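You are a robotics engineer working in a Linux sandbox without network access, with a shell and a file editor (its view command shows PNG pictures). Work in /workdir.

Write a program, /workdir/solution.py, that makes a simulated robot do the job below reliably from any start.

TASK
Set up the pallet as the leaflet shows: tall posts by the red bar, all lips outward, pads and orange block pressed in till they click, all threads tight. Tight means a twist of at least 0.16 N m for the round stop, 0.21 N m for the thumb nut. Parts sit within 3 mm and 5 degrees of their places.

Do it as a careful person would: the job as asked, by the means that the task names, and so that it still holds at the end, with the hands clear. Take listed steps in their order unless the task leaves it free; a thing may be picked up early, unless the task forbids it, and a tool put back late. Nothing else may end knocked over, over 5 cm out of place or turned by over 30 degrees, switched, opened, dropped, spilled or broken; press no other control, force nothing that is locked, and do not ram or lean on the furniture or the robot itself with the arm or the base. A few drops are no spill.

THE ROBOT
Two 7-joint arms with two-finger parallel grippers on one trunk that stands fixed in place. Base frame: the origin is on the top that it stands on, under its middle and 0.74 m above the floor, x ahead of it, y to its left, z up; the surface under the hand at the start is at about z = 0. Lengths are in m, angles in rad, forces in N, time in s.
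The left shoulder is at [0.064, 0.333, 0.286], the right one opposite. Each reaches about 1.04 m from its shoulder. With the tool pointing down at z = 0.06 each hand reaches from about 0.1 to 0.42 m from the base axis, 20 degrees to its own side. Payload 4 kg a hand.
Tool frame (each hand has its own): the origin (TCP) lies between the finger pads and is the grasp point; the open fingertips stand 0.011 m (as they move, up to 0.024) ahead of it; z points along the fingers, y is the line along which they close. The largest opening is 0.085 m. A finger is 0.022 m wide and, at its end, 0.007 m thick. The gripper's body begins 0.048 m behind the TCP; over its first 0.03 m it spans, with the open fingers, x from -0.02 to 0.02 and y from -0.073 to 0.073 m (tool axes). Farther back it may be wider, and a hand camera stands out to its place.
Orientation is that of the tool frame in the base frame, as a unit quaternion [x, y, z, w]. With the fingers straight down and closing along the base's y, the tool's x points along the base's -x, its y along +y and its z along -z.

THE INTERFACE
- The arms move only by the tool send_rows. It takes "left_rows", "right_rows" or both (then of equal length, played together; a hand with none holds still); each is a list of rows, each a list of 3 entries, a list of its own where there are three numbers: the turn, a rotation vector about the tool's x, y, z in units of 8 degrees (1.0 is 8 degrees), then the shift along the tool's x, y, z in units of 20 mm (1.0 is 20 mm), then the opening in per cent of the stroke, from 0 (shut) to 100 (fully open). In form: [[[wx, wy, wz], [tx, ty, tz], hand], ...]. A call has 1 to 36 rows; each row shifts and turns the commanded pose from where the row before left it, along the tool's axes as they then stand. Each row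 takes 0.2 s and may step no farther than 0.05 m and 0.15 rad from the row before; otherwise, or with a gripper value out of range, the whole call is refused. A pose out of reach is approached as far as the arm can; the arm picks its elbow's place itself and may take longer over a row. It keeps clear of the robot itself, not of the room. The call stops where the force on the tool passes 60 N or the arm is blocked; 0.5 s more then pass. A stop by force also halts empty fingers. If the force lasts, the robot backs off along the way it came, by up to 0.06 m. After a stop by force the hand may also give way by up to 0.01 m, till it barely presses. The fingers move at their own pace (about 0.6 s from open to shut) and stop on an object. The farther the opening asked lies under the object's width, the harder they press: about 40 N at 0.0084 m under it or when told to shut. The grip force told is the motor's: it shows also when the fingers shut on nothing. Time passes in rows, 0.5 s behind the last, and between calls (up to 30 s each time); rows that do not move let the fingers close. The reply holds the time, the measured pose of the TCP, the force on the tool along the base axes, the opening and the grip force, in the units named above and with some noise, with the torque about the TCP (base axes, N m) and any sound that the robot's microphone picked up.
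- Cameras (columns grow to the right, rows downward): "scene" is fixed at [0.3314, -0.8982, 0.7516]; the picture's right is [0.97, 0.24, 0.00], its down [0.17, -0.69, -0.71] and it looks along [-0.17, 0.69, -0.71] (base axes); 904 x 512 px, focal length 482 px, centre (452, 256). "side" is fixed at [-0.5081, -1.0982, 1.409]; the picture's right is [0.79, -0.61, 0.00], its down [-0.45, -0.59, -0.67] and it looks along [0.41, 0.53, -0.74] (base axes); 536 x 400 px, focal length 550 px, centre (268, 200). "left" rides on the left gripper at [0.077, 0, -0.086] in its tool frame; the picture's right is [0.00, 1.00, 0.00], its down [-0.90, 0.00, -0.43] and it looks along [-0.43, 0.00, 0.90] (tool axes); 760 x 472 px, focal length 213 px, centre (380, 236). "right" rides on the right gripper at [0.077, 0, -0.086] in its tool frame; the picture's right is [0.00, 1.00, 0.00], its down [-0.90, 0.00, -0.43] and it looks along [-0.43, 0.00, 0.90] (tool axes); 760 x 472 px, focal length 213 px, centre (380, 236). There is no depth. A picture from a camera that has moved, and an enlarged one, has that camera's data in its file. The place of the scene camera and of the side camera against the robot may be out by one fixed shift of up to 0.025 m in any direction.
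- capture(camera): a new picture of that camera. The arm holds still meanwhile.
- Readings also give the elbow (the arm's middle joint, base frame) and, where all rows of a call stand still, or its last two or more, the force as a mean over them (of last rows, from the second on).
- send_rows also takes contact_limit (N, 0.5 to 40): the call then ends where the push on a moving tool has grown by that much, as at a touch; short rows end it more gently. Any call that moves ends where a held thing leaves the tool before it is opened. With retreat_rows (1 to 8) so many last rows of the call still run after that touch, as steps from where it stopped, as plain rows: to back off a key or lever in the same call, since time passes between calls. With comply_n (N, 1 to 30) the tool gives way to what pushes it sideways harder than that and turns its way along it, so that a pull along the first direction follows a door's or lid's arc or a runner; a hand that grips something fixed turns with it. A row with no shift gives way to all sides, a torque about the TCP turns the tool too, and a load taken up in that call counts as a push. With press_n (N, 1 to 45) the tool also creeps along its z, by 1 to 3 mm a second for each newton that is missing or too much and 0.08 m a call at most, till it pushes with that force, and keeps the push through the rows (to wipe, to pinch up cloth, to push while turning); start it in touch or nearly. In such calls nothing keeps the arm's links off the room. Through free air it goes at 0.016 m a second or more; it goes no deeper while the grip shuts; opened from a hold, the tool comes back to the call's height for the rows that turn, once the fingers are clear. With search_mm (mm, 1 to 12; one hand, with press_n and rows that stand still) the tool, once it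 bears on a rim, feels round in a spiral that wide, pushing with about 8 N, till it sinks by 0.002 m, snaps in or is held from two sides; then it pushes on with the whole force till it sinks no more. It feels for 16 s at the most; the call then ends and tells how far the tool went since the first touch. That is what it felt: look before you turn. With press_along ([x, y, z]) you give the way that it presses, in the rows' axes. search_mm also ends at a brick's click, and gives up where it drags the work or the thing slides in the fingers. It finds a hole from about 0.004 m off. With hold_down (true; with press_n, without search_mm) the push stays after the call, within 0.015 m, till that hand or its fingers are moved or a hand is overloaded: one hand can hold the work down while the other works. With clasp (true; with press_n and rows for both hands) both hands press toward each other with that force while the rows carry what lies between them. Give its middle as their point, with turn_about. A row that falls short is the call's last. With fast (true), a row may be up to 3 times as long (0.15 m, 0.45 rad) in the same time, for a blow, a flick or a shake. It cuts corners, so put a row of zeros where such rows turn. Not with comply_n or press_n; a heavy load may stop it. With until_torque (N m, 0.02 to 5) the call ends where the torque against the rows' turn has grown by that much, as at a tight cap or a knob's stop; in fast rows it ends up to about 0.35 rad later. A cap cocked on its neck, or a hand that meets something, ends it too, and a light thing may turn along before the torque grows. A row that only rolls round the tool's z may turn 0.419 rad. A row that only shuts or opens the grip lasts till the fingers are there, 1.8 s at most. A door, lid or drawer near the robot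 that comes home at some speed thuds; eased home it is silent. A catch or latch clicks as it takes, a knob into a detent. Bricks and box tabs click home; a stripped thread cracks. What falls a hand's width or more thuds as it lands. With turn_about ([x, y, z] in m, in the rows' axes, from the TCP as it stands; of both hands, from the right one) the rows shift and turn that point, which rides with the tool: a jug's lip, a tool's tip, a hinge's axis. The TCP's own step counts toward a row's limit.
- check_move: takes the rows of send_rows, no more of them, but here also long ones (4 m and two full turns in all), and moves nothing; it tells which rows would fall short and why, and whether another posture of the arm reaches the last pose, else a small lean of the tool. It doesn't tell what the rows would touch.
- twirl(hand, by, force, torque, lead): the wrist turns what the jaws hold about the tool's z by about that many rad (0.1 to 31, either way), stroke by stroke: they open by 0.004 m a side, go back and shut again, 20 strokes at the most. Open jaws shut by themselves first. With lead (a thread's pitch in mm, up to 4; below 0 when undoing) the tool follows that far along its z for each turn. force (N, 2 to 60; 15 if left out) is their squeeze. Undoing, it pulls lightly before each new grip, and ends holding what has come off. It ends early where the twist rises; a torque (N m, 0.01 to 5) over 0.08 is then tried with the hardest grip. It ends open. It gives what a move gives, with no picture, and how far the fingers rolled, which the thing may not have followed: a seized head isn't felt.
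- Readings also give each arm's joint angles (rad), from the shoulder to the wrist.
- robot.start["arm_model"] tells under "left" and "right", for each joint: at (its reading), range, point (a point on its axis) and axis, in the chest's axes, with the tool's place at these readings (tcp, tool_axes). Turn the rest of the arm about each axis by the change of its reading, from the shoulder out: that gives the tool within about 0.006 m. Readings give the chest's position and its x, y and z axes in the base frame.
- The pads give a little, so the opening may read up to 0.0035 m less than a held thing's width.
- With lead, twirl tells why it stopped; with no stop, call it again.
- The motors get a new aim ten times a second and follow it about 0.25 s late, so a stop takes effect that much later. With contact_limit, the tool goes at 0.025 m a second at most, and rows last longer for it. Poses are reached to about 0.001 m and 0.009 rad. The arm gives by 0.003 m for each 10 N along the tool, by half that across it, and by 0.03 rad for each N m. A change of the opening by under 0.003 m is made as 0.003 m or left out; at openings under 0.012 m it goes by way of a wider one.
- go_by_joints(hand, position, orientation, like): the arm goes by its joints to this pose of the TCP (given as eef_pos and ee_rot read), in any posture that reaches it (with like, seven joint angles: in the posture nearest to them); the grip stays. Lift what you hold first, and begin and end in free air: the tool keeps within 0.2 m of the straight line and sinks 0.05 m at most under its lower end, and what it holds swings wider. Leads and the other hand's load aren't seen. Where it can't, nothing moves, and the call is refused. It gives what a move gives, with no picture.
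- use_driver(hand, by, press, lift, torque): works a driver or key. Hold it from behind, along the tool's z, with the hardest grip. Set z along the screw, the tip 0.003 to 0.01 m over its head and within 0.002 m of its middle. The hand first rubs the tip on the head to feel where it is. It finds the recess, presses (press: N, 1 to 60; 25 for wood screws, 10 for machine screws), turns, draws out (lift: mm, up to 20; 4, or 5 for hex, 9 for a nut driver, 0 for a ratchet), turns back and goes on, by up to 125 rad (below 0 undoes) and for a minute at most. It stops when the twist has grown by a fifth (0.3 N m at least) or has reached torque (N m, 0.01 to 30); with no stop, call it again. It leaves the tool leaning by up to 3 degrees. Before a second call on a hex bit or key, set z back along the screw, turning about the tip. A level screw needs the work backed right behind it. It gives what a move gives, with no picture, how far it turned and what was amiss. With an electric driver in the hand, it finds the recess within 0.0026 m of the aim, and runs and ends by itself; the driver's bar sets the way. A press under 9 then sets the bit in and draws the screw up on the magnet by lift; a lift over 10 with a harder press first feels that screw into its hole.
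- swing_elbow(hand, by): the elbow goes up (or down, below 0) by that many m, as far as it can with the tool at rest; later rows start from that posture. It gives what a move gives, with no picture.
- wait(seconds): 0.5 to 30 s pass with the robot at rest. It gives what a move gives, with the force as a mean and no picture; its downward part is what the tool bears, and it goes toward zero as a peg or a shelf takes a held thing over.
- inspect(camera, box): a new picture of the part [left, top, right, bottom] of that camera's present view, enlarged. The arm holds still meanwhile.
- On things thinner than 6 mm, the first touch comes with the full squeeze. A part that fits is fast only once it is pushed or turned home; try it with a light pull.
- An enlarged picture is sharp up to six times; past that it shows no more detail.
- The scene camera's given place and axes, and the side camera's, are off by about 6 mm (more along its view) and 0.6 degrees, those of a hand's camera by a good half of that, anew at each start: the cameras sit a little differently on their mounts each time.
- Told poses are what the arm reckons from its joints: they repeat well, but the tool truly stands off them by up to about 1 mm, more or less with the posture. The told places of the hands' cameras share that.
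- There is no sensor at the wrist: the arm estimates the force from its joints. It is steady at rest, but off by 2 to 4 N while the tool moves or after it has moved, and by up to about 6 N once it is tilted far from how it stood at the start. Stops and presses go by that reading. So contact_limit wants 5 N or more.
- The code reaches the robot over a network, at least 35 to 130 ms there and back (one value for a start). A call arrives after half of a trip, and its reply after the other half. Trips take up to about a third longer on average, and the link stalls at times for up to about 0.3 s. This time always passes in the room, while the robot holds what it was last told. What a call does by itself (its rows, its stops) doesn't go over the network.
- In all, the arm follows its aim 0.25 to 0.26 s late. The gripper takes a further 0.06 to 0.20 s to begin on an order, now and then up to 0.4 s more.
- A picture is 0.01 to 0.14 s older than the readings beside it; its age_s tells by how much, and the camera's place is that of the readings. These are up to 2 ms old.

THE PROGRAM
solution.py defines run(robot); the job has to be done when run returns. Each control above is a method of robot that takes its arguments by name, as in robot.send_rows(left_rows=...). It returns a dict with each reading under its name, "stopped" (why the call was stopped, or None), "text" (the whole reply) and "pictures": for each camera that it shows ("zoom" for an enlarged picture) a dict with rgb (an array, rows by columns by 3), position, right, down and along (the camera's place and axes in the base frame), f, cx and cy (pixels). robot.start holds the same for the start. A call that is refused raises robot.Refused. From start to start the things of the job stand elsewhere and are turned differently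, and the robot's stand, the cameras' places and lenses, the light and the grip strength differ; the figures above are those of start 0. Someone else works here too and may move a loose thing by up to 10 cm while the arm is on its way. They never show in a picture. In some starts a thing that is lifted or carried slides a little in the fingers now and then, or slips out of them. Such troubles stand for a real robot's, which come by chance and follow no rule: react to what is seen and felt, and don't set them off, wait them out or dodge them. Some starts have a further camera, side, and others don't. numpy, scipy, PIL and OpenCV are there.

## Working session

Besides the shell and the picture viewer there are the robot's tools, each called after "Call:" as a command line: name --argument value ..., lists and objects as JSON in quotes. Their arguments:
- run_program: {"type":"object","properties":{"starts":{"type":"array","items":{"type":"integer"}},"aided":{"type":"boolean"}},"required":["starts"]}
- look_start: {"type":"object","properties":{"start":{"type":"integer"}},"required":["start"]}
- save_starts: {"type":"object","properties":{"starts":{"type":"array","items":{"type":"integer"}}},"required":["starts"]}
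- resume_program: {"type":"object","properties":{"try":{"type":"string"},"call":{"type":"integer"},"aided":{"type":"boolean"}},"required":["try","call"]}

Start 0 reads:
time_s: 0.0
left_eef_pos: [0.4536, -0.0752, 0.3545]
left_ee_rot: [0.0, 1.0, -0.001, 0.0]
left_force: [0.0, 0.0, 0.0]
left_wrist_torque: [0.0, 0.0, 0.0]
left_finger_gap: 0.0852
left_finger_force: 0.1
left_joint angles: [0.878, 0.644, 0.204, 0.798, -0.124, 1.707, 2.41]
left_elbow: [0.2262, 0.1379, 0.6219]
right_eef_pos: [0.4634, -0.5306, 0.2607]
right_ee_rot: [0.0, 1.0, 0.0, 0.0]
right_force: [0.0, 0.0, 0.0]
right_wrist_torque: [0.0, 0.0, 0.0]
right_finger_gap: 0.0852
right_finger_force: 0.2
right_joint angles: [-0.009, 0.419, 0.672, 1.56, -0.269, 1.257, -2.419]
right_elbow: [0.2352, -0.338, 0.6689]
chest position: [-0.0, -0.0001, 0.2859]
chest axes: [[1.0, 0.0004, 0.0], [-0.0004, 1.0, 0.0], [0.0, 0.0, 1.0]]
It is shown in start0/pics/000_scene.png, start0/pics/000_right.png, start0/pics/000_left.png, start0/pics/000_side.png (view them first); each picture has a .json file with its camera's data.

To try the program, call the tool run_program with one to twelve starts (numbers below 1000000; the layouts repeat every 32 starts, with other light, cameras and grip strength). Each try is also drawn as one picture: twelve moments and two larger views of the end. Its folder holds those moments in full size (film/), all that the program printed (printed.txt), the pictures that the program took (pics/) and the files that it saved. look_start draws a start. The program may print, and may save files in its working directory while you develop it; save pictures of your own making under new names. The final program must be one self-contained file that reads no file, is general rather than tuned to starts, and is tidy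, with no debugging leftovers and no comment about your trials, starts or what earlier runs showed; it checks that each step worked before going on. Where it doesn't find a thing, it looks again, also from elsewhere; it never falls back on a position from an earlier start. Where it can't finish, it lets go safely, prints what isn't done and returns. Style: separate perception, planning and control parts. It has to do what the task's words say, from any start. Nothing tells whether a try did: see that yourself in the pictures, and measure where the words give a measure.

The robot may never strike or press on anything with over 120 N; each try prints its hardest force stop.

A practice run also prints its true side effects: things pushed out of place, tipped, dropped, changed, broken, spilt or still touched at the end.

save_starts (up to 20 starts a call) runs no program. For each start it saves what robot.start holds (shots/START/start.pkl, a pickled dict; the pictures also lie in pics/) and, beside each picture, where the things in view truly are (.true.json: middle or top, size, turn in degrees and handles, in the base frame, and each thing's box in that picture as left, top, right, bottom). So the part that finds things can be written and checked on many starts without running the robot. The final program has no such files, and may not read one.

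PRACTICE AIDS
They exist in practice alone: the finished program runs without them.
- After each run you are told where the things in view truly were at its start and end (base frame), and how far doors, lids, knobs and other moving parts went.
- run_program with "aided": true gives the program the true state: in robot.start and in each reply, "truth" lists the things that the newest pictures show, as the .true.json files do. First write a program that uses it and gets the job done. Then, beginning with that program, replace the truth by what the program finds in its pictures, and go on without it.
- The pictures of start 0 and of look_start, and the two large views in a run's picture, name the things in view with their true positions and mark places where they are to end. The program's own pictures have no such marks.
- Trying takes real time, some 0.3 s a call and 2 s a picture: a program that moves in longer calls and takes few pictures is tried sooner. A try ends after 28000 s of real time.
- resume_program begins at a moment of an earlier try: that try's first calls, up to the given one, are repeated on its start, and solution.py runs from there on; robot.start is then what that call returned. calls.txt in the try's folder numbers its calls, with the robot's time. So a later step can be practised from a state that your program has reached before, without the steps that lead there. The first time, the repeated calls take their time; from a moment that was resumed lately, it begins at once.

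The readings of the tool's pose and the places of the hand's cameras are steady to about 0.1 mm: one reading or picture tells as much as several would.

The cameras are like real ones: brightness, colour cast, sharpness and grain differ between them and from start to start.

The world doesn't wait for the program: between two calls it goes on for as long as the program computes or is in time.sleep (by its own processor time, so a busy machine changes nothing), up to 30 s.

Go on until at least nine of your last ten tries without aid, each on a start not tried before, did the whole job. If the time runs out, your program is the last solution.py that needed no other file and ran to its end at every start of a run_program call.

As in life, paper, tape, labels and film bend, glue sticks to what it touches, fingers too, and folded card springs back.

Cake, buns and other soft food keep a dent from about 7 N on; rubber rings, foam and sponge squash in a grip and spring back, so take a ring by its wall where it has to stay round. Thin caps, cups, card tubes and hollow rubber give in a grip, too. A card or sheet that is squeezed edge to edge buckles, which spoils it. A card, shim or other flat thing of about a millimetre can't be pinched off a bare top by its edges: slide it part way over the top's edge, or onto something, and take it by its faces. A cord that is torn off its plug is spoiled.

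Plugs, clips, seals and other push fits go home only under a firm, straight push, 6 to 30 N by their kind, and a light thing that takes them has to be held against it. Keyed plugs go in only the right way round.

```bash
cd /workdir; ls -laR . | head -60; nproc; free -g; python3 -c "import cv2, numpy, scipy; print(cv2.__version__, numpy.__version__, scipy.__version__)"; python3 --version
```

```text
.:
total 16
drwxr-xr-x  4 agent agent 4096 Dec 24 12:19 .
drwxr-xr-x 22 root  root  4096 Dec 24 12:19 ..
drwxr-xr-x  2 agent agent 4096 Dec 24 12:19 pics
drwxr-xr-x  3 agent agent 4096 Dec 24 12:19 start0

./pics:
total 8
drwxr-xr-x 2 agent agent 4096 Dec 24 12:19 .
drwxr-xr-x 4 agent agent 4096 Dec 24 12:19 ..

./start0:
total 12
drwxr-xr-x 3 agent agent 4096 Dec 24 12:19 .
drwxr-xr-x 4 agent agent 4096 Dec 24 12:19 ..
drwxr-xr-x 2 agent agent 4096 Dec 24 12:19 pics

./start0/pics:
total 1848
drwxr-xr-x 2 agent agent   4096 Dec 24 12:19 .
drwxr-xr-x 3 agent agent   4096 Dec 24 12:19 ..
-rw-r--r-- 1 agent agent    198 Jan  1  1970 000_left.json
-rw-r--r-- 1 agent agent 467463 Jan  1  1970 000_left.png
-rw-r--r-- 1 agent agent    196 Jan  1  1970 000_right.json
-rw-r--r-- 1 agent agent 512354 Jan  1  1970 000_right.png
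-rw-r--r-- 1 agent agent    196 Jan  1  1970 000_scene.json
-rw-r--r-- 1 agent agent 548956 Jan  1  1970 000_scene.png
-rw-r--r-- 1 agent agent    199 Jan  1  1970 000_side.json
-rw-r--r-- 1 agent agent 324630 Jan  1  1970 000_side.png
2
               total        used        free      shared  buff/cache   available
Mem:               3           0           3           0           0           3
Swap:              0           0           0
4.12.0 2.3.5 1.16.1
Python 3.13.15
```

View /workdir/start0/pics/000_scene.png

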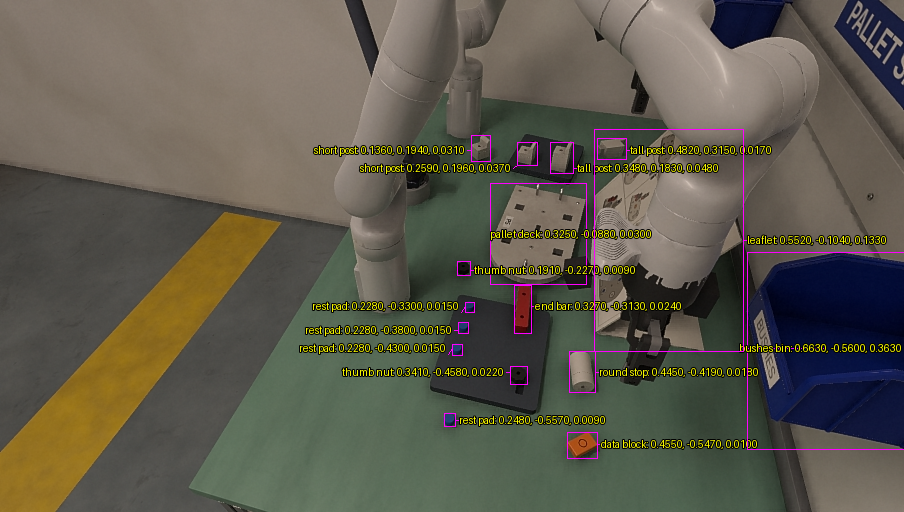

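View /workdir/start0/pics/000_right.png

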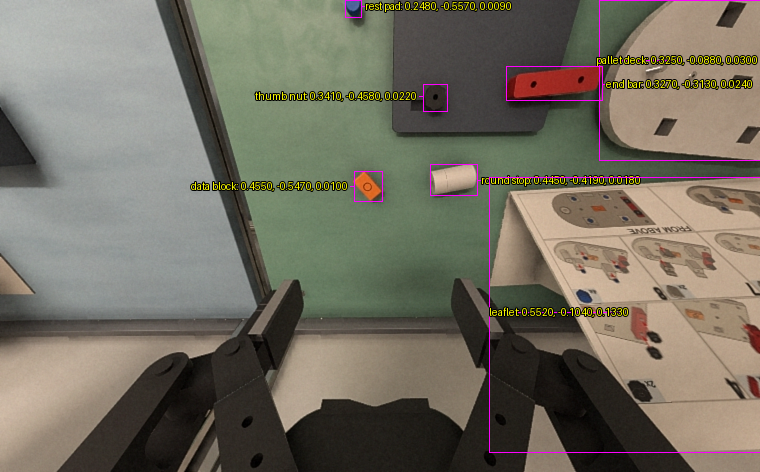

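View /workdir/start0/pics/000_left.png

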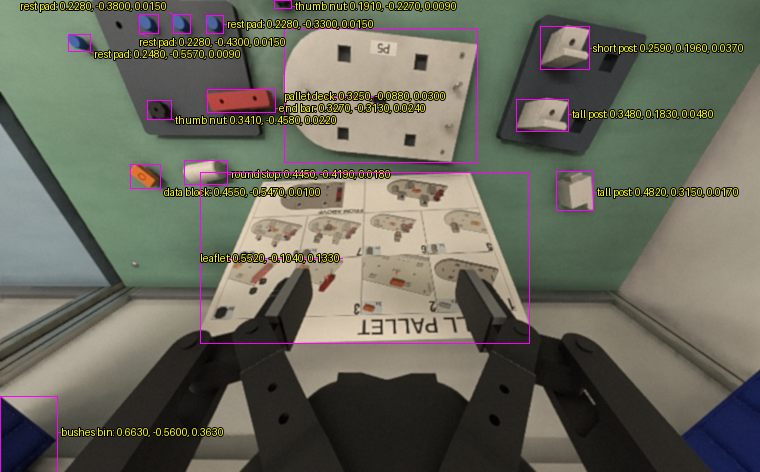

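View /workdir/start0/pics/000_side.png

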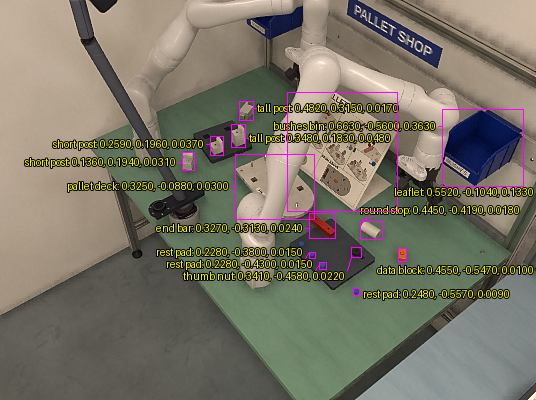

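Call:
save_starts --starts '[0,1,2,3,4,5,6,7,8,9,10,11,12,13,14,15]'

```text
shots/0: start.pkl, pics/000_scene.true.json, pics/000_right.true.json, pics/000_left.true.json, pics/000_side.true.json
shots/1: start.pkl, pics/000_scene.true.json, pics/000_right.true.json, pics/000_left.true.json, pics/000_side.true.json
shots/2: start.pkl, pics/000_scene.true.json, pics/000_right.true.json, pics/000_left.true.json, pics/000_side.true.json
shots/3: start.pkl, pics/000_scene.true.json, pics/000_right.true.json, pics/000_left.true.json, pics/000_side.true.json
shots/4: start.pkl, pics/000_scene.true.json, pics/000_right.true.json, pics/000_left.true.json, pics/000_side.true.json
shots/5: start.pkl, pics/000_scene.true.json, pics/000_right.true.json, pics/000_left.true.json, pics/000_side.true.json
shots/6: start.pkl, pics/000_scene.true.json, pics/000_right.true.json, pics/000_left.true.json, pics/000_side.true.json
shots/7: start.pkl, pics/000_scene.true.json, pics/000_right.true.json, pics/000_left.true.json, pics/000_side.true.json
shots/8: start.pkl, pics/000_scene.true.json, pics/000_right.true.json, pics/000_left.true.json, pics/000_side.true.json
shots/9: start.pkl, pics/000_scene.true.json, pics/000_right.true.json, pics/000_left.true.json, pics/000_side.true.json
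shots/10: start.pkl, pics/000_scene.true.json, pics/000_right.true.json, pics/000_left.true.json, pics/000_side.true.json
shots/11: start.pkl, pics/000_scene.true.json, pics/000_right.true.json, pics/000_left.true.json, pics/000_side.true.json
shots/12: start.pkl, pics/000_scene.true.json, pics/000_right.true.json, pics/000_left.true.json, pics/000_side.true.json
shots/13: start.pkl, pics/000_scene.true.json, pics/000_right.true.json, pics/000_left.true.json, pics/000_side.true.json
shots/14: start.pkl, pics/000_scene.true.json, pics/000_right.true.json, pics/000_left.true.json, pics/000_side.true.json
shots/15: start.pkl, pics/000_scene.true.json, pics/000_right.true.json, pics/000_left.true.json, pics/000_side.true.json
```

```bash
cd /workdir; cat start0/pics/*.json; ls -R shots | head -40
```

```text
{"position": [0.3773, -0.0755, 0.4412], "right": [-0.0003, 1.0, -0.0019], "down": [0.9028, 0.0012, 0.4299], "along": [0.4299, -0.0015, -0.9028], "f": 212.7, "cx": 380.0, "cy": 236.0, "age_s": 0.136}{"position": [0.3856, -0.5302, 0.348], "right": [-0.0007, 1.0, -0.0001], "down": [0.9026, 0.0008, 0.4306], "along": [0.4306, 0.0002, -0.9026], "f": 212.7, "cx": 380.0, "cy": 236.0, "age_s": 0.116}{"position": [0.3314, -0.8982, 0.7516], "right": [0.9697, 0.2444, 0.0], "down": [0.1726, -0.685, -0.7078], "along": [-0.173, 0.6863, -0.7064], "f": 482.4, "cx": 452.0, "cy": 256.0, "age_s": 0.112}{"position": [-0.5081, -1.0982, 1.409], "right": [0.7939, -0.6081, 0.0], "down": [-0.4501, -0.5877, -0.6723], "along": [0.4088, 0.5337, -0.7403], "f": 549.5, "cx": 268.0, "cy": 200.0, "age_s": 0.134}shots:
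0
1
10
11
12
13
14
15
2
3
4
5
6
7
8
9

shots/0:
pics
start.pkl

shots/0/pics:
000_left.json
000_left.png
000_left.true.json
000_right.json
000_right.png
000_right.true.json
000_scene.json
000_scene.png
000_scene.true.json
000_side.json
000_side.png
000_side.true.json

shots/1:
pics
start.pkl
```

Call:
save_starts --starts '[16,17,18,19,20,21,22,23,24,25,26,27,28,29,30,31]'

```text
shots/16: start.pkl, pics/000_scene.true.json, pics/000_right.true.json, pics/000_left.true.json, pics/000_side.true.json
shots/17: start.pkl, pics/000_scene.true.json, pics/000_right.true.json, pics/000_left.true.json, pics/000_side.true.json
shots/18: start.pkl, pics/000_scene.true.json, pics/000_right.true.json, pics/000_left.true.json, pics/000_side.true.json
shots/19: start.pkl, pics/000_scene.true.json, pics/000_right.true.json, pics/000_left.true.json, pics/000_side.true.json
shots/20: start.pkl, pics/000_scene.true.json, pics/000_right.true.json, pics/000_left.true.json, pics/000_side.true.json
shots/21: start.pkl, pics/000_scene.true.json, pics/000_right.true.json, pics/000_left.true.json, pics/000_side.true.json
shots/22: start.pkl, pics/000_scene.true.json, pics/000_right.true.json, pics/000_left.true.json, pics/000_side.true.json
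shots/23: start.pkl, pics/000_scene.true.json, pics/000_right.true.json, pics/000_left.true.json, pics/000_side.true.json
shots/24: start.pkl, pics/000_scene.true.json, pics/000_right.true.json, pics/000_left.true.json, pics/000_side.true.json
shots/25: start.pkl, pics/000_scene.true.json, pics/000_right.true.json, pics/000_left.true.json, pics/000_side.true.json
shots/26: start.pkl, pics/000_scene.true.json, pics/000_right.true.json, pics/000_left.true.json, pics/000_side.true.json
shots/27: start.pkl, pics/000_scene.true.json, pics/000_right.true.json, pics/000_left.true.json, pics/000_side.true.json
shots/28: start.pkl, pics/000_scene.true.json, pics/000_right.true.json, pics/000_left.true.json, pics/000_side.true.json
shots/29: start.pkl, pics/000_scene.true.json, pics/000_right.true.json, pics/000_left.true.json, pics/000_side.true.json
shots/30: start.pkl, pics/000_scene.true.json, pics/000_right.true.json, pics/000_left.true.json, pics/000_side.true.json
shots/31: start.pkl, pics/000_scene.true.json, pics/000_right.true.json, pics/000_left.true.json, pics/000_side.true.json
```

```bash
cd /workdir; cat shots/0/pics/000_scene.true.json; echo; python3 -c "
import pickle
d=pickle.load(open('shots/0/start.pkl','rb'))
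for k,v in d.items():
    if k=='pictures':
        for c,p in v.items(): print(c,{a:(b if a!='rgb' else b.shape) for a,b in p.items()})
    else: print(k,repr(v))
"
```

```text
{"time_s": 0.0, "things": [{"name": "pallet deck", "centre": [0.325, -0.088, 0.03], "size": [0.3, 0.17, 0.059], "yaw": -95.0, "tilt": 0, "foot_top_z": [0.0, 0.059], "box": [490, 183, 586, 284]}, {"name": "tall post", "centre": [0.482, 0.315, 0.017], "size": [0.034, 0.038, 0.084], "yaw": 55.0, "tilt": 90, "foot_top_z": [0.0, 0.034], "box": [597, 138, 626, 159]}, {"name": "tall post", "centre": [0.348, 0.183, 0.048], "size": [0.034, 0.038, 0.084], "yaw": -98.0, "tilt": 0, "foot_top_z": [0.006, 0.09], "box": [550, 142, 573, 173]}, {"name": "short post", "centre": [0.136, 0.194, 0.031], "size": [0.034, 0.038, 0.062], "yaw": -44.0, "tilt": 0, "foot_top_z": [0.0, 0.062], "box": [471, 135, 490, 161]}, {"name": "short post", "centre": [0.259, 0.196, 0.037], "size": [0.034, 0.038, 0.062], "yaw": -98.0, "tilt": 0, "foot_top_z": [0.006, 0.068], "box": [517, 142, 537, 165]}, {"name": "end bar", "centre": [0.327, -0.313, 0.024], "size": [0.024, 0.1, 0.02], "yaw": 5.0, "tilt": 0, "foot_top_z": [0.013, 0.034], "box": [514, 285, 531, 333]}, {"name": "rest pad", "centre": [0.228, -0.33, 0.015], "size": [0.018, 0.018, 0.018], "yaw": -90.0, "tilt": 0, "foot_top_z": [0.006, 0.024], "box": [465, 302, 474, 312]}, {"name": "rest pad", "centre": [0.228, -0.38, 0.015], "size": [0.018, 0.018, 0.018], "yaw": -90.0, "tilt": 0, "foot_top_z": [0.006, 0.024], "box": [458, 322, 468, 333]}, {"name": "rest pad", "centre": [0.228, -0.43, 0.015], "size": [0.018, 0.018, 0.018], "yaw": -90.0, "tilt": 0, "foot_top_z": [0.007, 0.024], "box": [452, 344, 462, 355]}, {"name": "rest pad", "centre": [0.248, -0.557, 0.009], "size": [0.018,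 0.018, 0.018], "yaw": -8.0, "tilt": 0, "foot_top_z": [0.0, 0.018], "box": [444, 413, 455, 426]}, {"name": "data block", "centre": [0.455, -0.547, 0.01], "size": [0.04, 0.024, 0.02], "yaw": -139.0, "tilt": 0, "foot_top_z": [0.0, 0.02], "box": [567, 432, 597, 458]}, {"name": "round stop", "centre": [0.445, -0.419, 0.018], "size": [0.035, 0.035, 0.06], "yaw": 101.0, "tilt": 90, "foot_top_z": [0.0, 0.035], "box": [569, 351, 595, 392]}, {"name": "thumb nut", "centre": [0.191, -0.227, 0.009], "size": [0.028, 0.028, 0.017], "yaw": 69.0, "tilt": 0, "foot_top_z": [0.0, 0.017], "box": [457, 261, 470, 275]}, {"name": "thumb nut", "centre": [0.341, -0.458, 0.022], "size": [0.028, 0.028, 0.017], "yaw": 129.0, "tilt": 0, "foot_top_z": [0.014, 0.031], "box": [510, 366, 527, 384]}, {"name": "bushes bin", "centre": [0.663, -0.56, 0.363], "size": [0.135, 0.177, 0.1], "yaw": -90.0, "tilt": 1, "foot_top_z": [0.312, 0.414], "box": [747, 252, 904, 449]}, {"name": "leaflet", "centre": [0.552, -0.104, 0.133], "size": [0.42, 0.193, 0.265], "yaw": -87.0, "tilt": 0, "foot_top_z": [0.0, 0.265], "box": [594, 129, 743, 351]}]}
stopped None
text 'time_s: 0.0\nleft_eef_pos: [0.4536, -0.0752, 0.3545]\nleft_ee_rot: [0.0, 1.0, -0.001, 0.0]\nleft_force: [0.0, 0.0, 0.0]\nleft_wrist_torque: [0.0, 0.0, 0.0]\nleft_finger_gap: 0.0852\nleft_finger_force: 0.1\nleft_joint angles: [0.878, 0.644, 0.204, 0.798, -0.124, 1.707, 2.41]\nleft_elbow: [0.2262, 0.1379, 0.6219]\nright_eef_pos: [0.4634, -0.5306, 0.2607]\nright_ee_rot: [0.0, 1.0, 0.0, 0.0]\nright_force: [0.0, 0.0, 0.0]\nright_wrist_torque: [0.0, 0.0, 0.0]\nright_finger_gap: 0.0852\nright_finger_force: 0.2\nright_joint angles: [-0.009, 0.419, 0.672, 1.56, -0.269, 1.257, -2.419]\nright_elbow: [0.2352, -0.338, 0.6689]\nchest position: [-0.0, -0.0001, 0.2859]\nchest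 axes: [[1.0, 0.0004, 0.0], [-0.0004, 1.0, 0.0], [0.0, 0.0, 1.0]]'
time_s 0.0
left_eef_pos [0.4536, -0.0752, 0.3545]
left_ee_rot [0.0, 1.0, -0.001, 0.0]
left_force [0.0, 0.0, 0.0]
left_wrist_torque [0.0, 0.0, 0.0]
left_finger_gap 0.0852
left_finger_force 0.1
left_joint angles [0.878, 0.644, 0.204, 0.798, -0.124, 1.707, 2.41]
left_elbow [0.2262, 0.1379, 0.6219]
right_eef_pos [0.4634, -0.5306, 0.2607]
right_ee_rot [0.0, 1.0, 0.0, 0.0]
right_force [0.0, 0.0, 0.0]
right_wrist_torque [0.0, 0.0, 0.0]
right_finger_gap 0.0852
right_finger_force 0.2
right_joint angles [-0.009, 0.419, 0.672, 1.56, -0.269, 1.257, -2.419]
right_elbow [0.2352, -0.338, 0.6689]
chest position [-0.0, -0.0001, 0.2859]
chest axes [[1.0, 0.0004, 0.0], [-0.0004, 1.0, 0.0], [0.0, 0.0, 1.0]]
scene {'position': array([ 0.3314, -0.8982,  0.7516]), 'right': array([0.9697, 0.2444, 0.    ]), 'down': array([ 0.1726, -0.685 , -0.7078]), 'along': array([-0.173 ,  0.6863, -0.7064]), 'f': 482.4, 'cx': 452.0, 'cy': 256.0, 'age_s': 0.112, 'rgb': (512, 904, 3)}
right {'position': array([ 0.3856, -0.5302,  0.348 ]), 'right': array([-7.e-04,  1.e+00, -1.e-04]), 'down': array([9.026e-01, 8.000e-04, 4.306e-01]), 'along': array([ 4.306e-01,  2.000e-04, -9.026e-01]), 'f': 212.7, 'cx': 380.0, 'cy': 236.0, 'age_s': 0.116, 'rgb': (472, 760, 3)}
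left {'position': array([ 0.3773, -0.0755,  0.4412]), 'right': array([-3.0e-04,  1.0e+00, -1.9e-03]), 'down': array([0.9028, 0.0012, 0.4299]), 'along': array([ 0.4299, -0.0015, -0.9028]), 'f': 212.7, 'cx': 380.0, 'cy': 236.0, 'age_s': 0.136, 'rgb': (472, 760, 3)}
side {'position': array([-0.5081, -1.0982,  1.409 ]), 'right': array([ 0.7939, -0.6081,  0.    ]), 'down': array([-0.4501, -0.5877, -0.6723]), 'along': array([ 0.4088,  0.5337, -0.7403]), 'f': 549.5, 'cx': 268.0, 'cy': 200.0, 'age_s': 0.134, 'rgb': (400, 536, 3)}
arm_model {'left': {'at': [0.87842, 0.64385, 0.20438, 0.79796, -0.12462, 1.7078, 2.4103], 'range': [[-3.05433, 3.05433], [-2.19911, 2.19911], [-3.05433, 3.05433], [0.03491, 2.53073], [-3.05433, 3.05433], [-2.04204, 2.04204], [-3.05433, 3.05433]], 'point': [[0.06, 0.33, -0.1283], [0.0641, 0.3334, 0.0], [0.1497, 0.2403, 0.1683], [0.2261, 0.1383, 0.3358], [0.3756, -0.0044, 0.3637], [0.4536, -0.0746, 0.3783], [0.4535, -0.075, 0.2108]], 'axis': [[0.0, 0.0, -1.0], [0.7698, 0.6383, 0.0], [0.3832, -0.4621, 0.7998], [0.6502, 0.75, 0.1218], [0.7372, -0.6615, 0.1376], [0.668, 0.7442, -0.0014], [-0.0001, -0.0018, -1.0]], 'slides': [False, False, False, False, False, False, False], 'tcp': [0.4535, -0.0752, 0.0688], 'tool_axes': [[-1.0, 0.0003, 0.0001], [0.0003, 1.0, -0.0018], [-0.0001, -0.0018, -1.0]]}, 'right': {'at': [-0.00925, 0.4187, 0.67125, 1.55945, -0.26948, 1.25716, -2.41955], 'range': [[-3.05433, 3.05433], [-2.19911, 2.19911], [-3.05433, 3.05433], [0.03491, 2.53073], [-3.05433, 3.05433], [-2.04204, 2.04204], [-3.05433, 3.05433]], 'point': [[0.06, -0.33, -0.1283], [0.06, -0.3354, 0.0], [0.1454, -0.3425, 0.1922], [0.2346, -0.3384, 0.3828], [0.3871, -0.4644, 0.317], [0.4629, -0.5309, 0.2844], [0.4631, -0.5307, 0.1169]], 'axis': [[0.0, 0.0, 1.0], [0.0092, 1.0,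 0.0], [-0.4065, 0.0037, -0.9136], [0.5754, 0.7778, -0.2528], [-0.7142, 0.6285, 0.308], [0.6607, 0.7506, 0.0005], [-0.0007, 0.0, 1.0]], 'slides': [False, False, False, False, False, False, False], 'tcp': [0.4633, -0.5307, -0.0251], 'tool_axes': [[-1.0, -0.0002, -0.0007], [-0.0002, 1.0, 0.0], [0.0007, 0.0, -1.0]]}}
```

```bash
cd /workdir; mkdir -p tools view; cat > tools/mont.py <<'E'
import pickle,sys,numpy as np
from PIL import Image
def mont(ims,cols,scale=1.0):
    ims=[Image.fromarray(i) if isinstance(i,np.ndarray) else i for i in ims]
    ims=[i.resize((int(i.width*scale),int(i.height*scale)),Image.LANCZOS) for i in ims]
    w=max(i.width for i in ims);h=max(i.height for i in ims)
    rows=(len(ims)+cols-1)//cols
    M=Image.new('RGB',(w*cols,h*rows))
    for k,i in enumerate(ims): M.paste(i,((k%cols)*w,(k//cols)*h))
    return M
E
python3 -c "
import sys; sys.path.insert(0,'tools')
from mont import *
for g in range(2):
    ims=[pickle.load(open(f'shots/{s}/start.pkl','rb'))['pictures']['scene']['rgb'] for s in range(1+g*6,7+g*6)]
    mont(ims,2).save(f'view/sc{g}.png')
"
python3 - <<'E'
import json,pickle
for s in range(32):
    T={}
    d=pickle.load(open(f'/workdir/shots/{s}/start.pkl','rb'))
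    print('---',s,d['left_eef_pos'],d['right_eef_pos'],list(d['pictures']), d['chest position'], d['pictures']['scene']['position'])
    if s<6:
      for t in json.load(open(f'/workdir/shots/{s}/pics/000_scene.true.json'))['things']:
        print('  ',t['name'],t['centre'],t['size'],t['yaw'],t['tilt'],t['foot_top_z'])
E
```

```text
--- 0 [0.4536, -0.0752, 0.3545] [0.4634, -0.5306, 0.2607] ['scene', 'right', 'left', 'side'] [-0.0, -0.0001, 0.2859] [ 0.3314 -0.8982  0.7516]
   pallet deck [0.325, -0.088, 0.03] [0.3, 0.17, 0.059] -95.0 0 [0.0, 0.059]
   tall post [0.482, 0.315, 0.017] [0.034, 0.038, 0.084] 55.0 90 [0.0, 0.034]
   tall post [0.348, 0.183, 0.048] [0.034, 0.038, 0.084] -98.0 0 [0.006, 0.09]
   short post [0.136, 0.194, 0.031] [0.034, 0.038, 0.062] -44.0 0 [0.0, 0.062]
   short post [0.259, 0.196, 0.037] [0.034, 0.038, 0.062] -98.0 0 [0.006, 0.068]
   end bar [0.327, -0.313, 0.024] [0.024, 0.1, 0.02] 5.0 0 [0.013, 0.034]
   rest pad [0.228, -0.33, 0.015] [0.018, 0.018, 0.018] -90.0 0 [0.006, 0.024]
   rest pad [0.228, -0.38, 0.015] [0.018, 0.018, 0.018] -90.0 0 [0.006, 0.024]
   rest pad [0.228, -0.43, 0.015] [0.018, 0.018, 0.018] -90.0 0 [0.007, 0.024]
   rest pad [0.248, -0.557, 0.009] [0.018, 0.018, 0.018] -8.0 0 [0.0, 0.018]
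   data block [0.455, -0.547, 0.01] [0.04, 0.024, 0.02] -139.0 0 [0.0, 0.02]
   round stop [0.445, -0.419, 0.018] [0.035, 0.035, 0.06] 101.0 90 [0.0, 0.035]
   thumb nut [0.191, -0.227, 0.009] [0.028, 0.028, 0.017] 69.0 0 [0.0, 0.017]
   thumb nut [0.341, -0.458, 0.022] [0.028, 0.028, 0.017] 129.0 0 [0.014, 0.031]
   bushes bin [0.663, -0.56, 0.363] [0.135, 0.177, 0.1] -90.0 1 [0.312, 0.414]
   leaflet [0.552, -0.104, 0.133] [0.42, 0.193, 0.265] -87.0 0 [0.0, 0.265]
--- 1 [0.5124, 0.1809, 0.2464] [0.4328, -0.1558, 0.2727] ['scene', 'right', 'left', 'side'] [0.0001, -0.0, 0.2857] [-0.0531  0.0053  1.0636]
   pallet deck [0.25, 0.089, 0.03] [0.3, 0.17, 0.059] 6.0 0 [0.0, 0.059]
   tall post [0.387, 0.444, 0.048] [0.034, 0.038, 0.084] -93.0 0 [0.006, 0.09]
   tall post [0.385, 0.235, 0.042] [0.034, 0.038, 0.084] -125.0 0 [0.0, 0.084]
   short post [0.202, 0.416, 0.031] [0.034, 0.038, 0.062] -144.0 0 [0.0, 0.062]
   short post [0.263, 0.242, 0.031] [0.034, 0.038, 0.062] -104.0 0 [0.0, 0.062]
   end bar [0.355, -0.088, 0.024] [0.024, 0.1, 0.02] -96.0 0 [0.013, 0.034]
   rest pad [0.156, -0.082, 0.009] [0.018, 0.018, 0.018] -41.0 0 [0.0, 0.018]
   rest pad [0.258, -0.126, 0.015] [0.018, 0.018, 0.018] -96.0 0 [0.006, 0.024]
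   rest pad [0.137, -0.133, 0.009] [0.018, 0.018, 0.018] -61.0 0 [0.0, 0.018]
   rest pad [0.071, -0.144, 0.009] [0.018, 0.018, 0.018] 160.0 0 [0.0, 0.018]
   data block [0.28, -0.377, 0.01] [0.04, 0.024, 0.02] 70.0 0 [0.0, 0.02]
   round stop [0.345, -0.14, 0.031] [0.035, 0.035, 0.06] 147.0 90 [0.01, 0.053]
   thumb nut [0.228, -0.349, 0.009] [0.028, 0.028, 0.017] -116.0 0 [0.0, 0.017]
   thumb nut [0.411, -0.322, 0.009] [0.028, 0.028, 0.017] 165.0 0 [0.0, 0.017]
   leaflet [0.587, 0.11, 0.133] [0.42, 0.193, 0.265] -91.0 0 [0.0, 0.265]
   pad board [0.317, -0.157, 0.007] [0.21, 0.18, 0.014] -96.0 0 [0.0, 0.014]
--- 2 [0.397, 0.4326, 0.2855] [0.3728, 0.0483, 0.2711] ['scene', 'right', 'left', 'side'] [0.0002, 0.0001, 0.2861] [3.000e-04 1.795e-01 1.448e+00]
   pallet deck [0.285, 0.206, 0.03] [0.3, 0.17, 0.059] -82.0 0 [0.0, 0.059]
   tall post [0.37, 0.64, 0.042] [0.034, 0.038, 0.084] -126.0 0 [0.0, 0.084]
   tall post [0.357, 0.442, 0.048] [0.034, 0.038, 0.084] -86.0 0 [0.006, 0.09]
   short post [0.228, 0.611, 0.031] [0.034, 0.038, 0.062] 12.0 0 [0.0, 0.062]
   short post [0.057, 0.48, 0.031] [0.034, 0.038, 0.062] -145.0 0 [0.0, 0.062]
   end bar [0.326, -0.013, 0.024] [0.024, 0.1, 0.02] -111.0 0 [0.013, 0.034]
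   rest pad [0.168, -0.036, 0.009] [0.018, 0.018, 0.018] 100.0 180 [0.0, 0.018]
   rest pad [0.179, 0.017, 0.009] [0.018, 0.018, 0.018] 27.0 0 [0.0, 0.018]
   rest pad [0.118, -0.093, 0.009] [0.018, 0.018, 0.018] -43.0 0 [0.0, 0.018]
   rest pad [0.125, -0.143, 0.009] [0.018, 0.018, 0.018] 21.0 0 [0.0, 0.018]
   data block [0.186, -0.245, 0.01] [0.04, 0.024, 0.02] 47.0 0 [0.0, 0.02]
   round stop [0.415, -0.022, 0.018] [0.035, 0.035, 0.06] 34.0 90 [0.0, 0.035]
   thumb nut [0.416, -0.124, 0.009] [0.028, 0.028, 0.017] 157.0 0 [0.0, 0.017]
   thumb nut [0.142, 0.134, 0.009] [0.028, 0.028, 0.017] 160.0 0 [0.0, 0.017]
   post holder [0.309, 0.483, 0.009] [0.17, 0.17, 0.018] -86.0 0 [0.0, 0.018]
   pad board [0.29, -0.105, 0.007] [0.21, 0.18, 0.014] -90.0 0 [0.0, 0.014]
--- 3 [0.3763, -0.0218, 0.2704] [0.2079, -0.7821, 0.2481] ['scene', 'right', 'left', 'side'] [0.0, 0.0, 0.2858] [ 0.1287 -0.1284  1.1235]
   pallet deck [0.322, -0.175, 0.03] [0.3, 0.17, 0.059] -92.0 0 [0.0, 0.059]
   tall post [0.143, 0.22, 0.042] [0.034, 0.038, 0.084] -125.0 0 [0.0, 0.084]
   tall post [0.335, 0.045, 0.048] [0.034, 0.038, 0.084] -90.0 0 [0.006, 0.09]
   short post [0.117, 0.147, 0.031] [0.034, 0.038, 0.062] -175.0 0 [0.0, 0.062]
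   short post [0.076, -0.128, 0.031] [0.034, 0.038, 0.062] 76.0 0 [0.0, 0.062]
   end bar [0.341, -0.42, 0.024] [0.024, 0.1, 0.02] -84.0 0 [0.013, 0.034]
   rest pad [0.166, -0.296, 0.009] [0.018, 0.018, 0.018] -105.0 0 [0.0, 0.018]
   rest pad [0.255, -0.476, 0.015] [0.018, 0.018, 0.018] -84.0 0 [0.006, 0.024]
   rest pad [0.203, -0.56, 0.009] [0.018, 0.018, 0.018] -6.0 180 [0.0, 0.018]
   rest pad [0.174, -0.682, 0.009] [0.018, 0.018, 0.018] 123.0 0 [0.0, 0.018]
   data block [0.33, -0.693, 0.01] [0.04, 0.024, 0.02] 27.0 0 [0.0, 0.02]
   round stop [0.156, -0.497, 0.018] [0.035, 0.035, 0.06] -167.0 90 [-0.002, 0.037]
   thumb nut [0.157, -0.233, 0.009] [0.028, 0.028, 0.017] 157.0 0 [0.0, 0.017]
   thumb nut [0.386, -0.487, 0.022] [0.028, 0.028, 0.017] -137.0 0 [0.014, 0.031]
   leaflet [0.58, -0.122, 0.133] [0.42, 0.193, 0.265] -92.0 0 [0.0, 0.265]
   post holder [0.29, 0.09, 0.009] [0.17, 0.17, 0.018] -90.0 0 [0.0, 0.018]
--- 4 [0.4455, 0.3116, 0.3077] [0.3734, -0.0459, 0.306] ['scene', 'right', 'left', 'side'] [-0.0001, 0.0001, 0.2859] [-0.1876  0.1888  1.0954]
   pallet deck [0.226, 0.16, 0.03] [0.3, 0.17, 0.059] -98.0 0 [0.0, 0.059]
   tall post [0.237, 0.606, 0.042] [0.034, 0.038, 0.084] 87.0 0 [0.0, 0.084]
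   tall post [0.406, 0.481, 0.019] [0.034, 0.038, 0.084] 121.0 90 [0.0, 0.038]
   short post [0.034, 0.472, 0.031] [0.034, 0.038, 0.062] 69.0 0 [0.0, 0.062]
   short post [0.19, 0.398, 0.037] [0.034, 0.038, 0.062] -92.0 0 [0.006, 0.068]
   end bar [0.308, -0.064, 0.024] [0.024, 0.1, 0.02] 35.0 0 [0.014, 0.034]
   rest pad [0.139, -0.045, 0.009] [0.018, 0.018, 0.018] 54.0 90 [-0.002, 0.019]
   rest pad [0.052, -0.138, 0.009] [0.018, 0.018, 0.018] 64.0 0 [0.0, 0.018]
   rest pad [0.178, -0.18, 0.015] [0.018, 0.018, 0.018] -90.0 0 [0.007, 0.024]
   rest pad [0.207, -0.331, 0.009] [0.018, 0.018, 0.018] 124.0 0 [0.0, 0.018]
   data block [0.258, -0.346, 0.01] [0.04, 0.024, 0.02] 158.0 0 [0.0, 0.02]
   round stop [0.334, -0.291, 0.018] [0.035, 0.035, 0.06] -120.0 90 [0.0, 0.035]
   thumb nut [0.108, -0.229, 0.009] [0.028, 0.028, 0.017] 49.0 0 [0.0, 0.017]
   thumb nut [0.357, -0.142, 0.009] [0.028, 0.028, 0.017] 83.0 0 [0.0, 0.017]
   leaflet [0.519, 0.181, 0.133] [0.42, 0.193, 0.265] -105.0 0 [0.0, 0.265]
   pad board [0.24, -0.155, 0.007] [0.21, 0.18, 0.014] -90.0 0 [0.0, 0.014]
--- 5 [0.4797, 0.4042, 0.2822] [0.4526, -0.0808, 0.3463] ['scene', 'right', 'left', 'side'] [0.0, -0.0, 0.2858] [ 0.336  -0.7873  0.5215]
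   pallet deck [0.311, 0.115, 0.03] [0.3, 0.17, 0.059] 103.0 0 [0.0, 0.059]
   tall post [0.414, 0.531, 0.017] [0.034, 0.038, 0.084] -120.0 90 [0.0, 0.034]
   tall post [0.445, 0.352, 0.042] [0.034, 0.038, 0.084] 55.0 0 [0.0, 0.084]
   short post [0.276, 0.547, 0.031] [0.034, 0.038, 0.062] 2.0 0 [0.0, 0.062]
   short post [0.244, 0.34, 0.037] [0.034, 0.038, 0.062] -89.0 0 [0.006, 0.068]
   end bar [0.338, -0.179, 0.024] [0.024, 0.1, 0.02] -131.0 0 [0.014, 0.034]
   rest pad [0.125, -0.042, 0.009] [0.018, 0.018, 0.018] -5.0 0 [0.0, 0.018]
   rest pad [0.267, -0.223, 0.015] [0.018, 0.018, 0.018] -80.0 0 [0.007, 0.024]
   rest pad [0.075, -0.129, 0.009] [0.018, 0.018, 0.018] -32.0 0 [0.0, 0.018]
   rest pad [0.038, -0.252, 0.009] [0.018, 0.018, 0.018] -94.0 0 [0.0, 0.018]
   data block [0.401, -0.295, 0.016] [0.04, 0.024, 0.02] -80.0 0 [0.006, 0.026]
   round stop [0.169, -0.348, 0.018] [0.035, 0.035, 0.06] -11.0 90 [0.0, 0.035]
   thumb nut [0.239, -0.135, 0.012] [0.028, 0.028, 0.017] 132.0 32 [-0.005, 0.029]
   thumb nut [0.223, -0.218, 0.009] [0.028, 0.028, 0.017] -53.0 0 [0.0, 0.017]
   dowels bin [0.663, 0.56, 0.363] [0.135, 0.177, 0.1] -90.0 1 [0.312, 0.414]
   post holder [0.289, 0.385, 0.009] [0.17, 0.17, 0.018] -89.0 0 [0.0, 0.018]
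--- 6 [0.446, 0.1112, 0.2521] [0.4569, -0.2955, 0.3196] ['scene', 'right', 'left', 'side'] [0.0002, -0.0002, 0.2859] [ 0.3136 -0.7598  0.7642]
--- 7 [0.3761, 0.0193, 0.2725] [0.4717, -0.5373, 0.3033] ['scene', 'right', 'left', 'side'] [0.0001, 0.0002, 0.2858] [ 0.3748 -0.0087  1.2052]
--- 8 [0.5013, 0.2101, 0.2982] [0.4121, -0.2043, 0.3494] ['scene', 'right', 'left', 'side'] [0.0001, -0.0, 0.2857] [ 0.2022 -0.7026  0.7135]
--- 9 [0.447, 0.1082, 0.3069] [0.4202, -0.1865, 0.32] ['scene', 'right', 'left', 'side'] [0.0001, 0.0001, 0.2859] [ 0.0587 -0.2737  1.0223]
--- 10 [0.5418, -0.0421, 0.3094] [0.404, -0.4597, 0.3529] ['scene', 'right', 'left', 'side'] [0.0002, -0.0001, 0.2858] [ 0.0372 -0.9184  0.3113]
--- 11 [0.5437, -0.0022, 0.3107] [0.4076, -0.5855, 0.2921] ['scene', 'right', 'left', 'side'] [-0.0001, -0.0001, 0.286] [ 0.1473 -0.9816  0.7012]
--- 12 [0.4139, 0.2, 0.3116] [0.4268, -0.1709, 0.3148] ['scene', 'right', 'left', 'side'] [-0.0001, 0.0, 0.2857] [-0.1317 -0.0581  1.0676]
--- 13 [0.3727, -0.0531, 0.338] [0.1731, -0.6605, 0.3347] ['scene', 'right', 'left', 'side'] [0.0001, 0.0002, 0.2859] [-0.5026 -1.0631  0.8445]
--- 14 [0.4116, 0.206, 0.3083] [0.4315, -0.1584, 0.324] ['scene', 'right', 'left', 'side'] [-0.0001, 0.0001, 0.2858] [ 0.5428 -0.8287  0.3493]
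--- 15 [0.4588, 0.5312, 0.2572] [0.3735, 0.0438, 0.3448] ['scene', 'right', 'left', 'side'] [0.0001, -0.0, 0.2859] [0.0087 0.0899 1.0597]
--- 16 [0.5425, -0.0299, 0.2816] [0.4412, -0.5209, 0.2871] ['scene', 'right', 'left', 'side'] [0.0002, 0.0002, 0.2858] [ 0.172  -0.9645  0.4979]
--- 17 [0.5425, -0.033, 0.319] [0.4186, -0.6247, 0.2599] ['scene', 'right', 'left', 'side'] [-0.0, 0.0001, 0.2858] [-0.1518 -0.9652  0.7333]
--- 18 [0.4433, 0.1194, 0.2594] [0.4989, -0.3353, 0.2442] ['scene', 'right', 'left', 'side'] [0.0, -0.0001, 0.2858] [-0.1125 -0.1669  1.0651]
--- 19 [0.5385, -0.0738, 0.2918] [0.4118, -0.5339, 0.3079] ['scene', 'right', 'left', 'side'] [0.0001, -0.0, 0.2859] [-0.3518 -0.9387  1.0338]
--- 20 [0.3766, -0.0037, 0.3503] [0.4879, -0.4647, 0.2903] ['scene', 'right', 'left', 'side'] [0.0002, 0.0001, 0.2859] [ 0.217  -0.9257  0.489 ]
--- 21 [0.3988, 0.2283, 0.3064] [0.4417, -0.1274, 0.3375] ['scene', 'right', 'left', 'side'] [0.0001, -0.0001, 0.2857] [0.0037 0.0619 1.0974]
--- 22 [0.543, -0.01, 0.3352] [0.4075, -0.6328, 0.2894] ['scene', 'right', 'left', 'side'] [0.0, -0.0002, 0.286] [ 0.3092 -0.1819  1.1322]
--- 23 [0.374, -0.0445, 0.2564] [0.4778, -0.5974, 0.2847] ['scene', 'right', 'left', 'side'] [0.0002, -0.0002, 0.2857] [-0.1055 -0.0392  0.7712]
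--- 24 [0.3689, -0.0703, 0.3541] [0.449, -0.6037, 0.2484] ['scene', 'right', 'left', 'side'] [0.0, 0.0002, 0.2857] [-0.1568 -0.905   1.2104]
--- 25 [0.4454, 0.1142, 0.2914] [0.4661, -0.2793, 0.2728] ['scene', 'right', 'left', 'side'] [0.0, -0.0, 0.2858] [0.015  0.0018 1.1246]
--- 26 [0.5385, -0.0711, 0.2849] [0.43, -0.5347, 0.2862] ['scene', 'right', 'left', 'side'] [-0.0002, 0.0, 0.286] [ 0.4844 -1.2167  0.3947]
--- 27 [0.435, 0.1477, 0.298] [0.4827, -0.3702, 0.309] ['scene', 'right', 'left', 'side'] [-0.0, 0.0003, 0.2857] [-0.0863 -0.0038  0.7758]
--- 28 [0.3724, -0.0533, 0.2661] [0.4812, -0.5465, 0.319] ['scene', 'right', 'left', 'side'] [0.0001, 0.0001, 0.2857] [-0.1012 -0.0438  0.7756]
--- 29 [0.5429, -0.0132, 0.2868] [0.4253, -0.4669, 0.2744] ['scene', 'right', 'left', 'side'] [-0.0, -0.0002, 0.2857] [0.0328 0.0543 1.1303]
--- 30 [0.3733, -0.0497, 0.2808] [0.4428, -0.5828, 0.3286] ['scene', 'right', 'left', 'side'] [-0.0001, 0.0, 0.2858] [-0.2037 -0.3116  1.1772]
--- 31 [0.442, 0.525, 0.2721] [0.3708, 0.0617, 0.2721] ['scene', 'right', 'left', 'side'] [-0.0001, 0.0, 0.2859] [-0.027   0.2296  1.1307]
```

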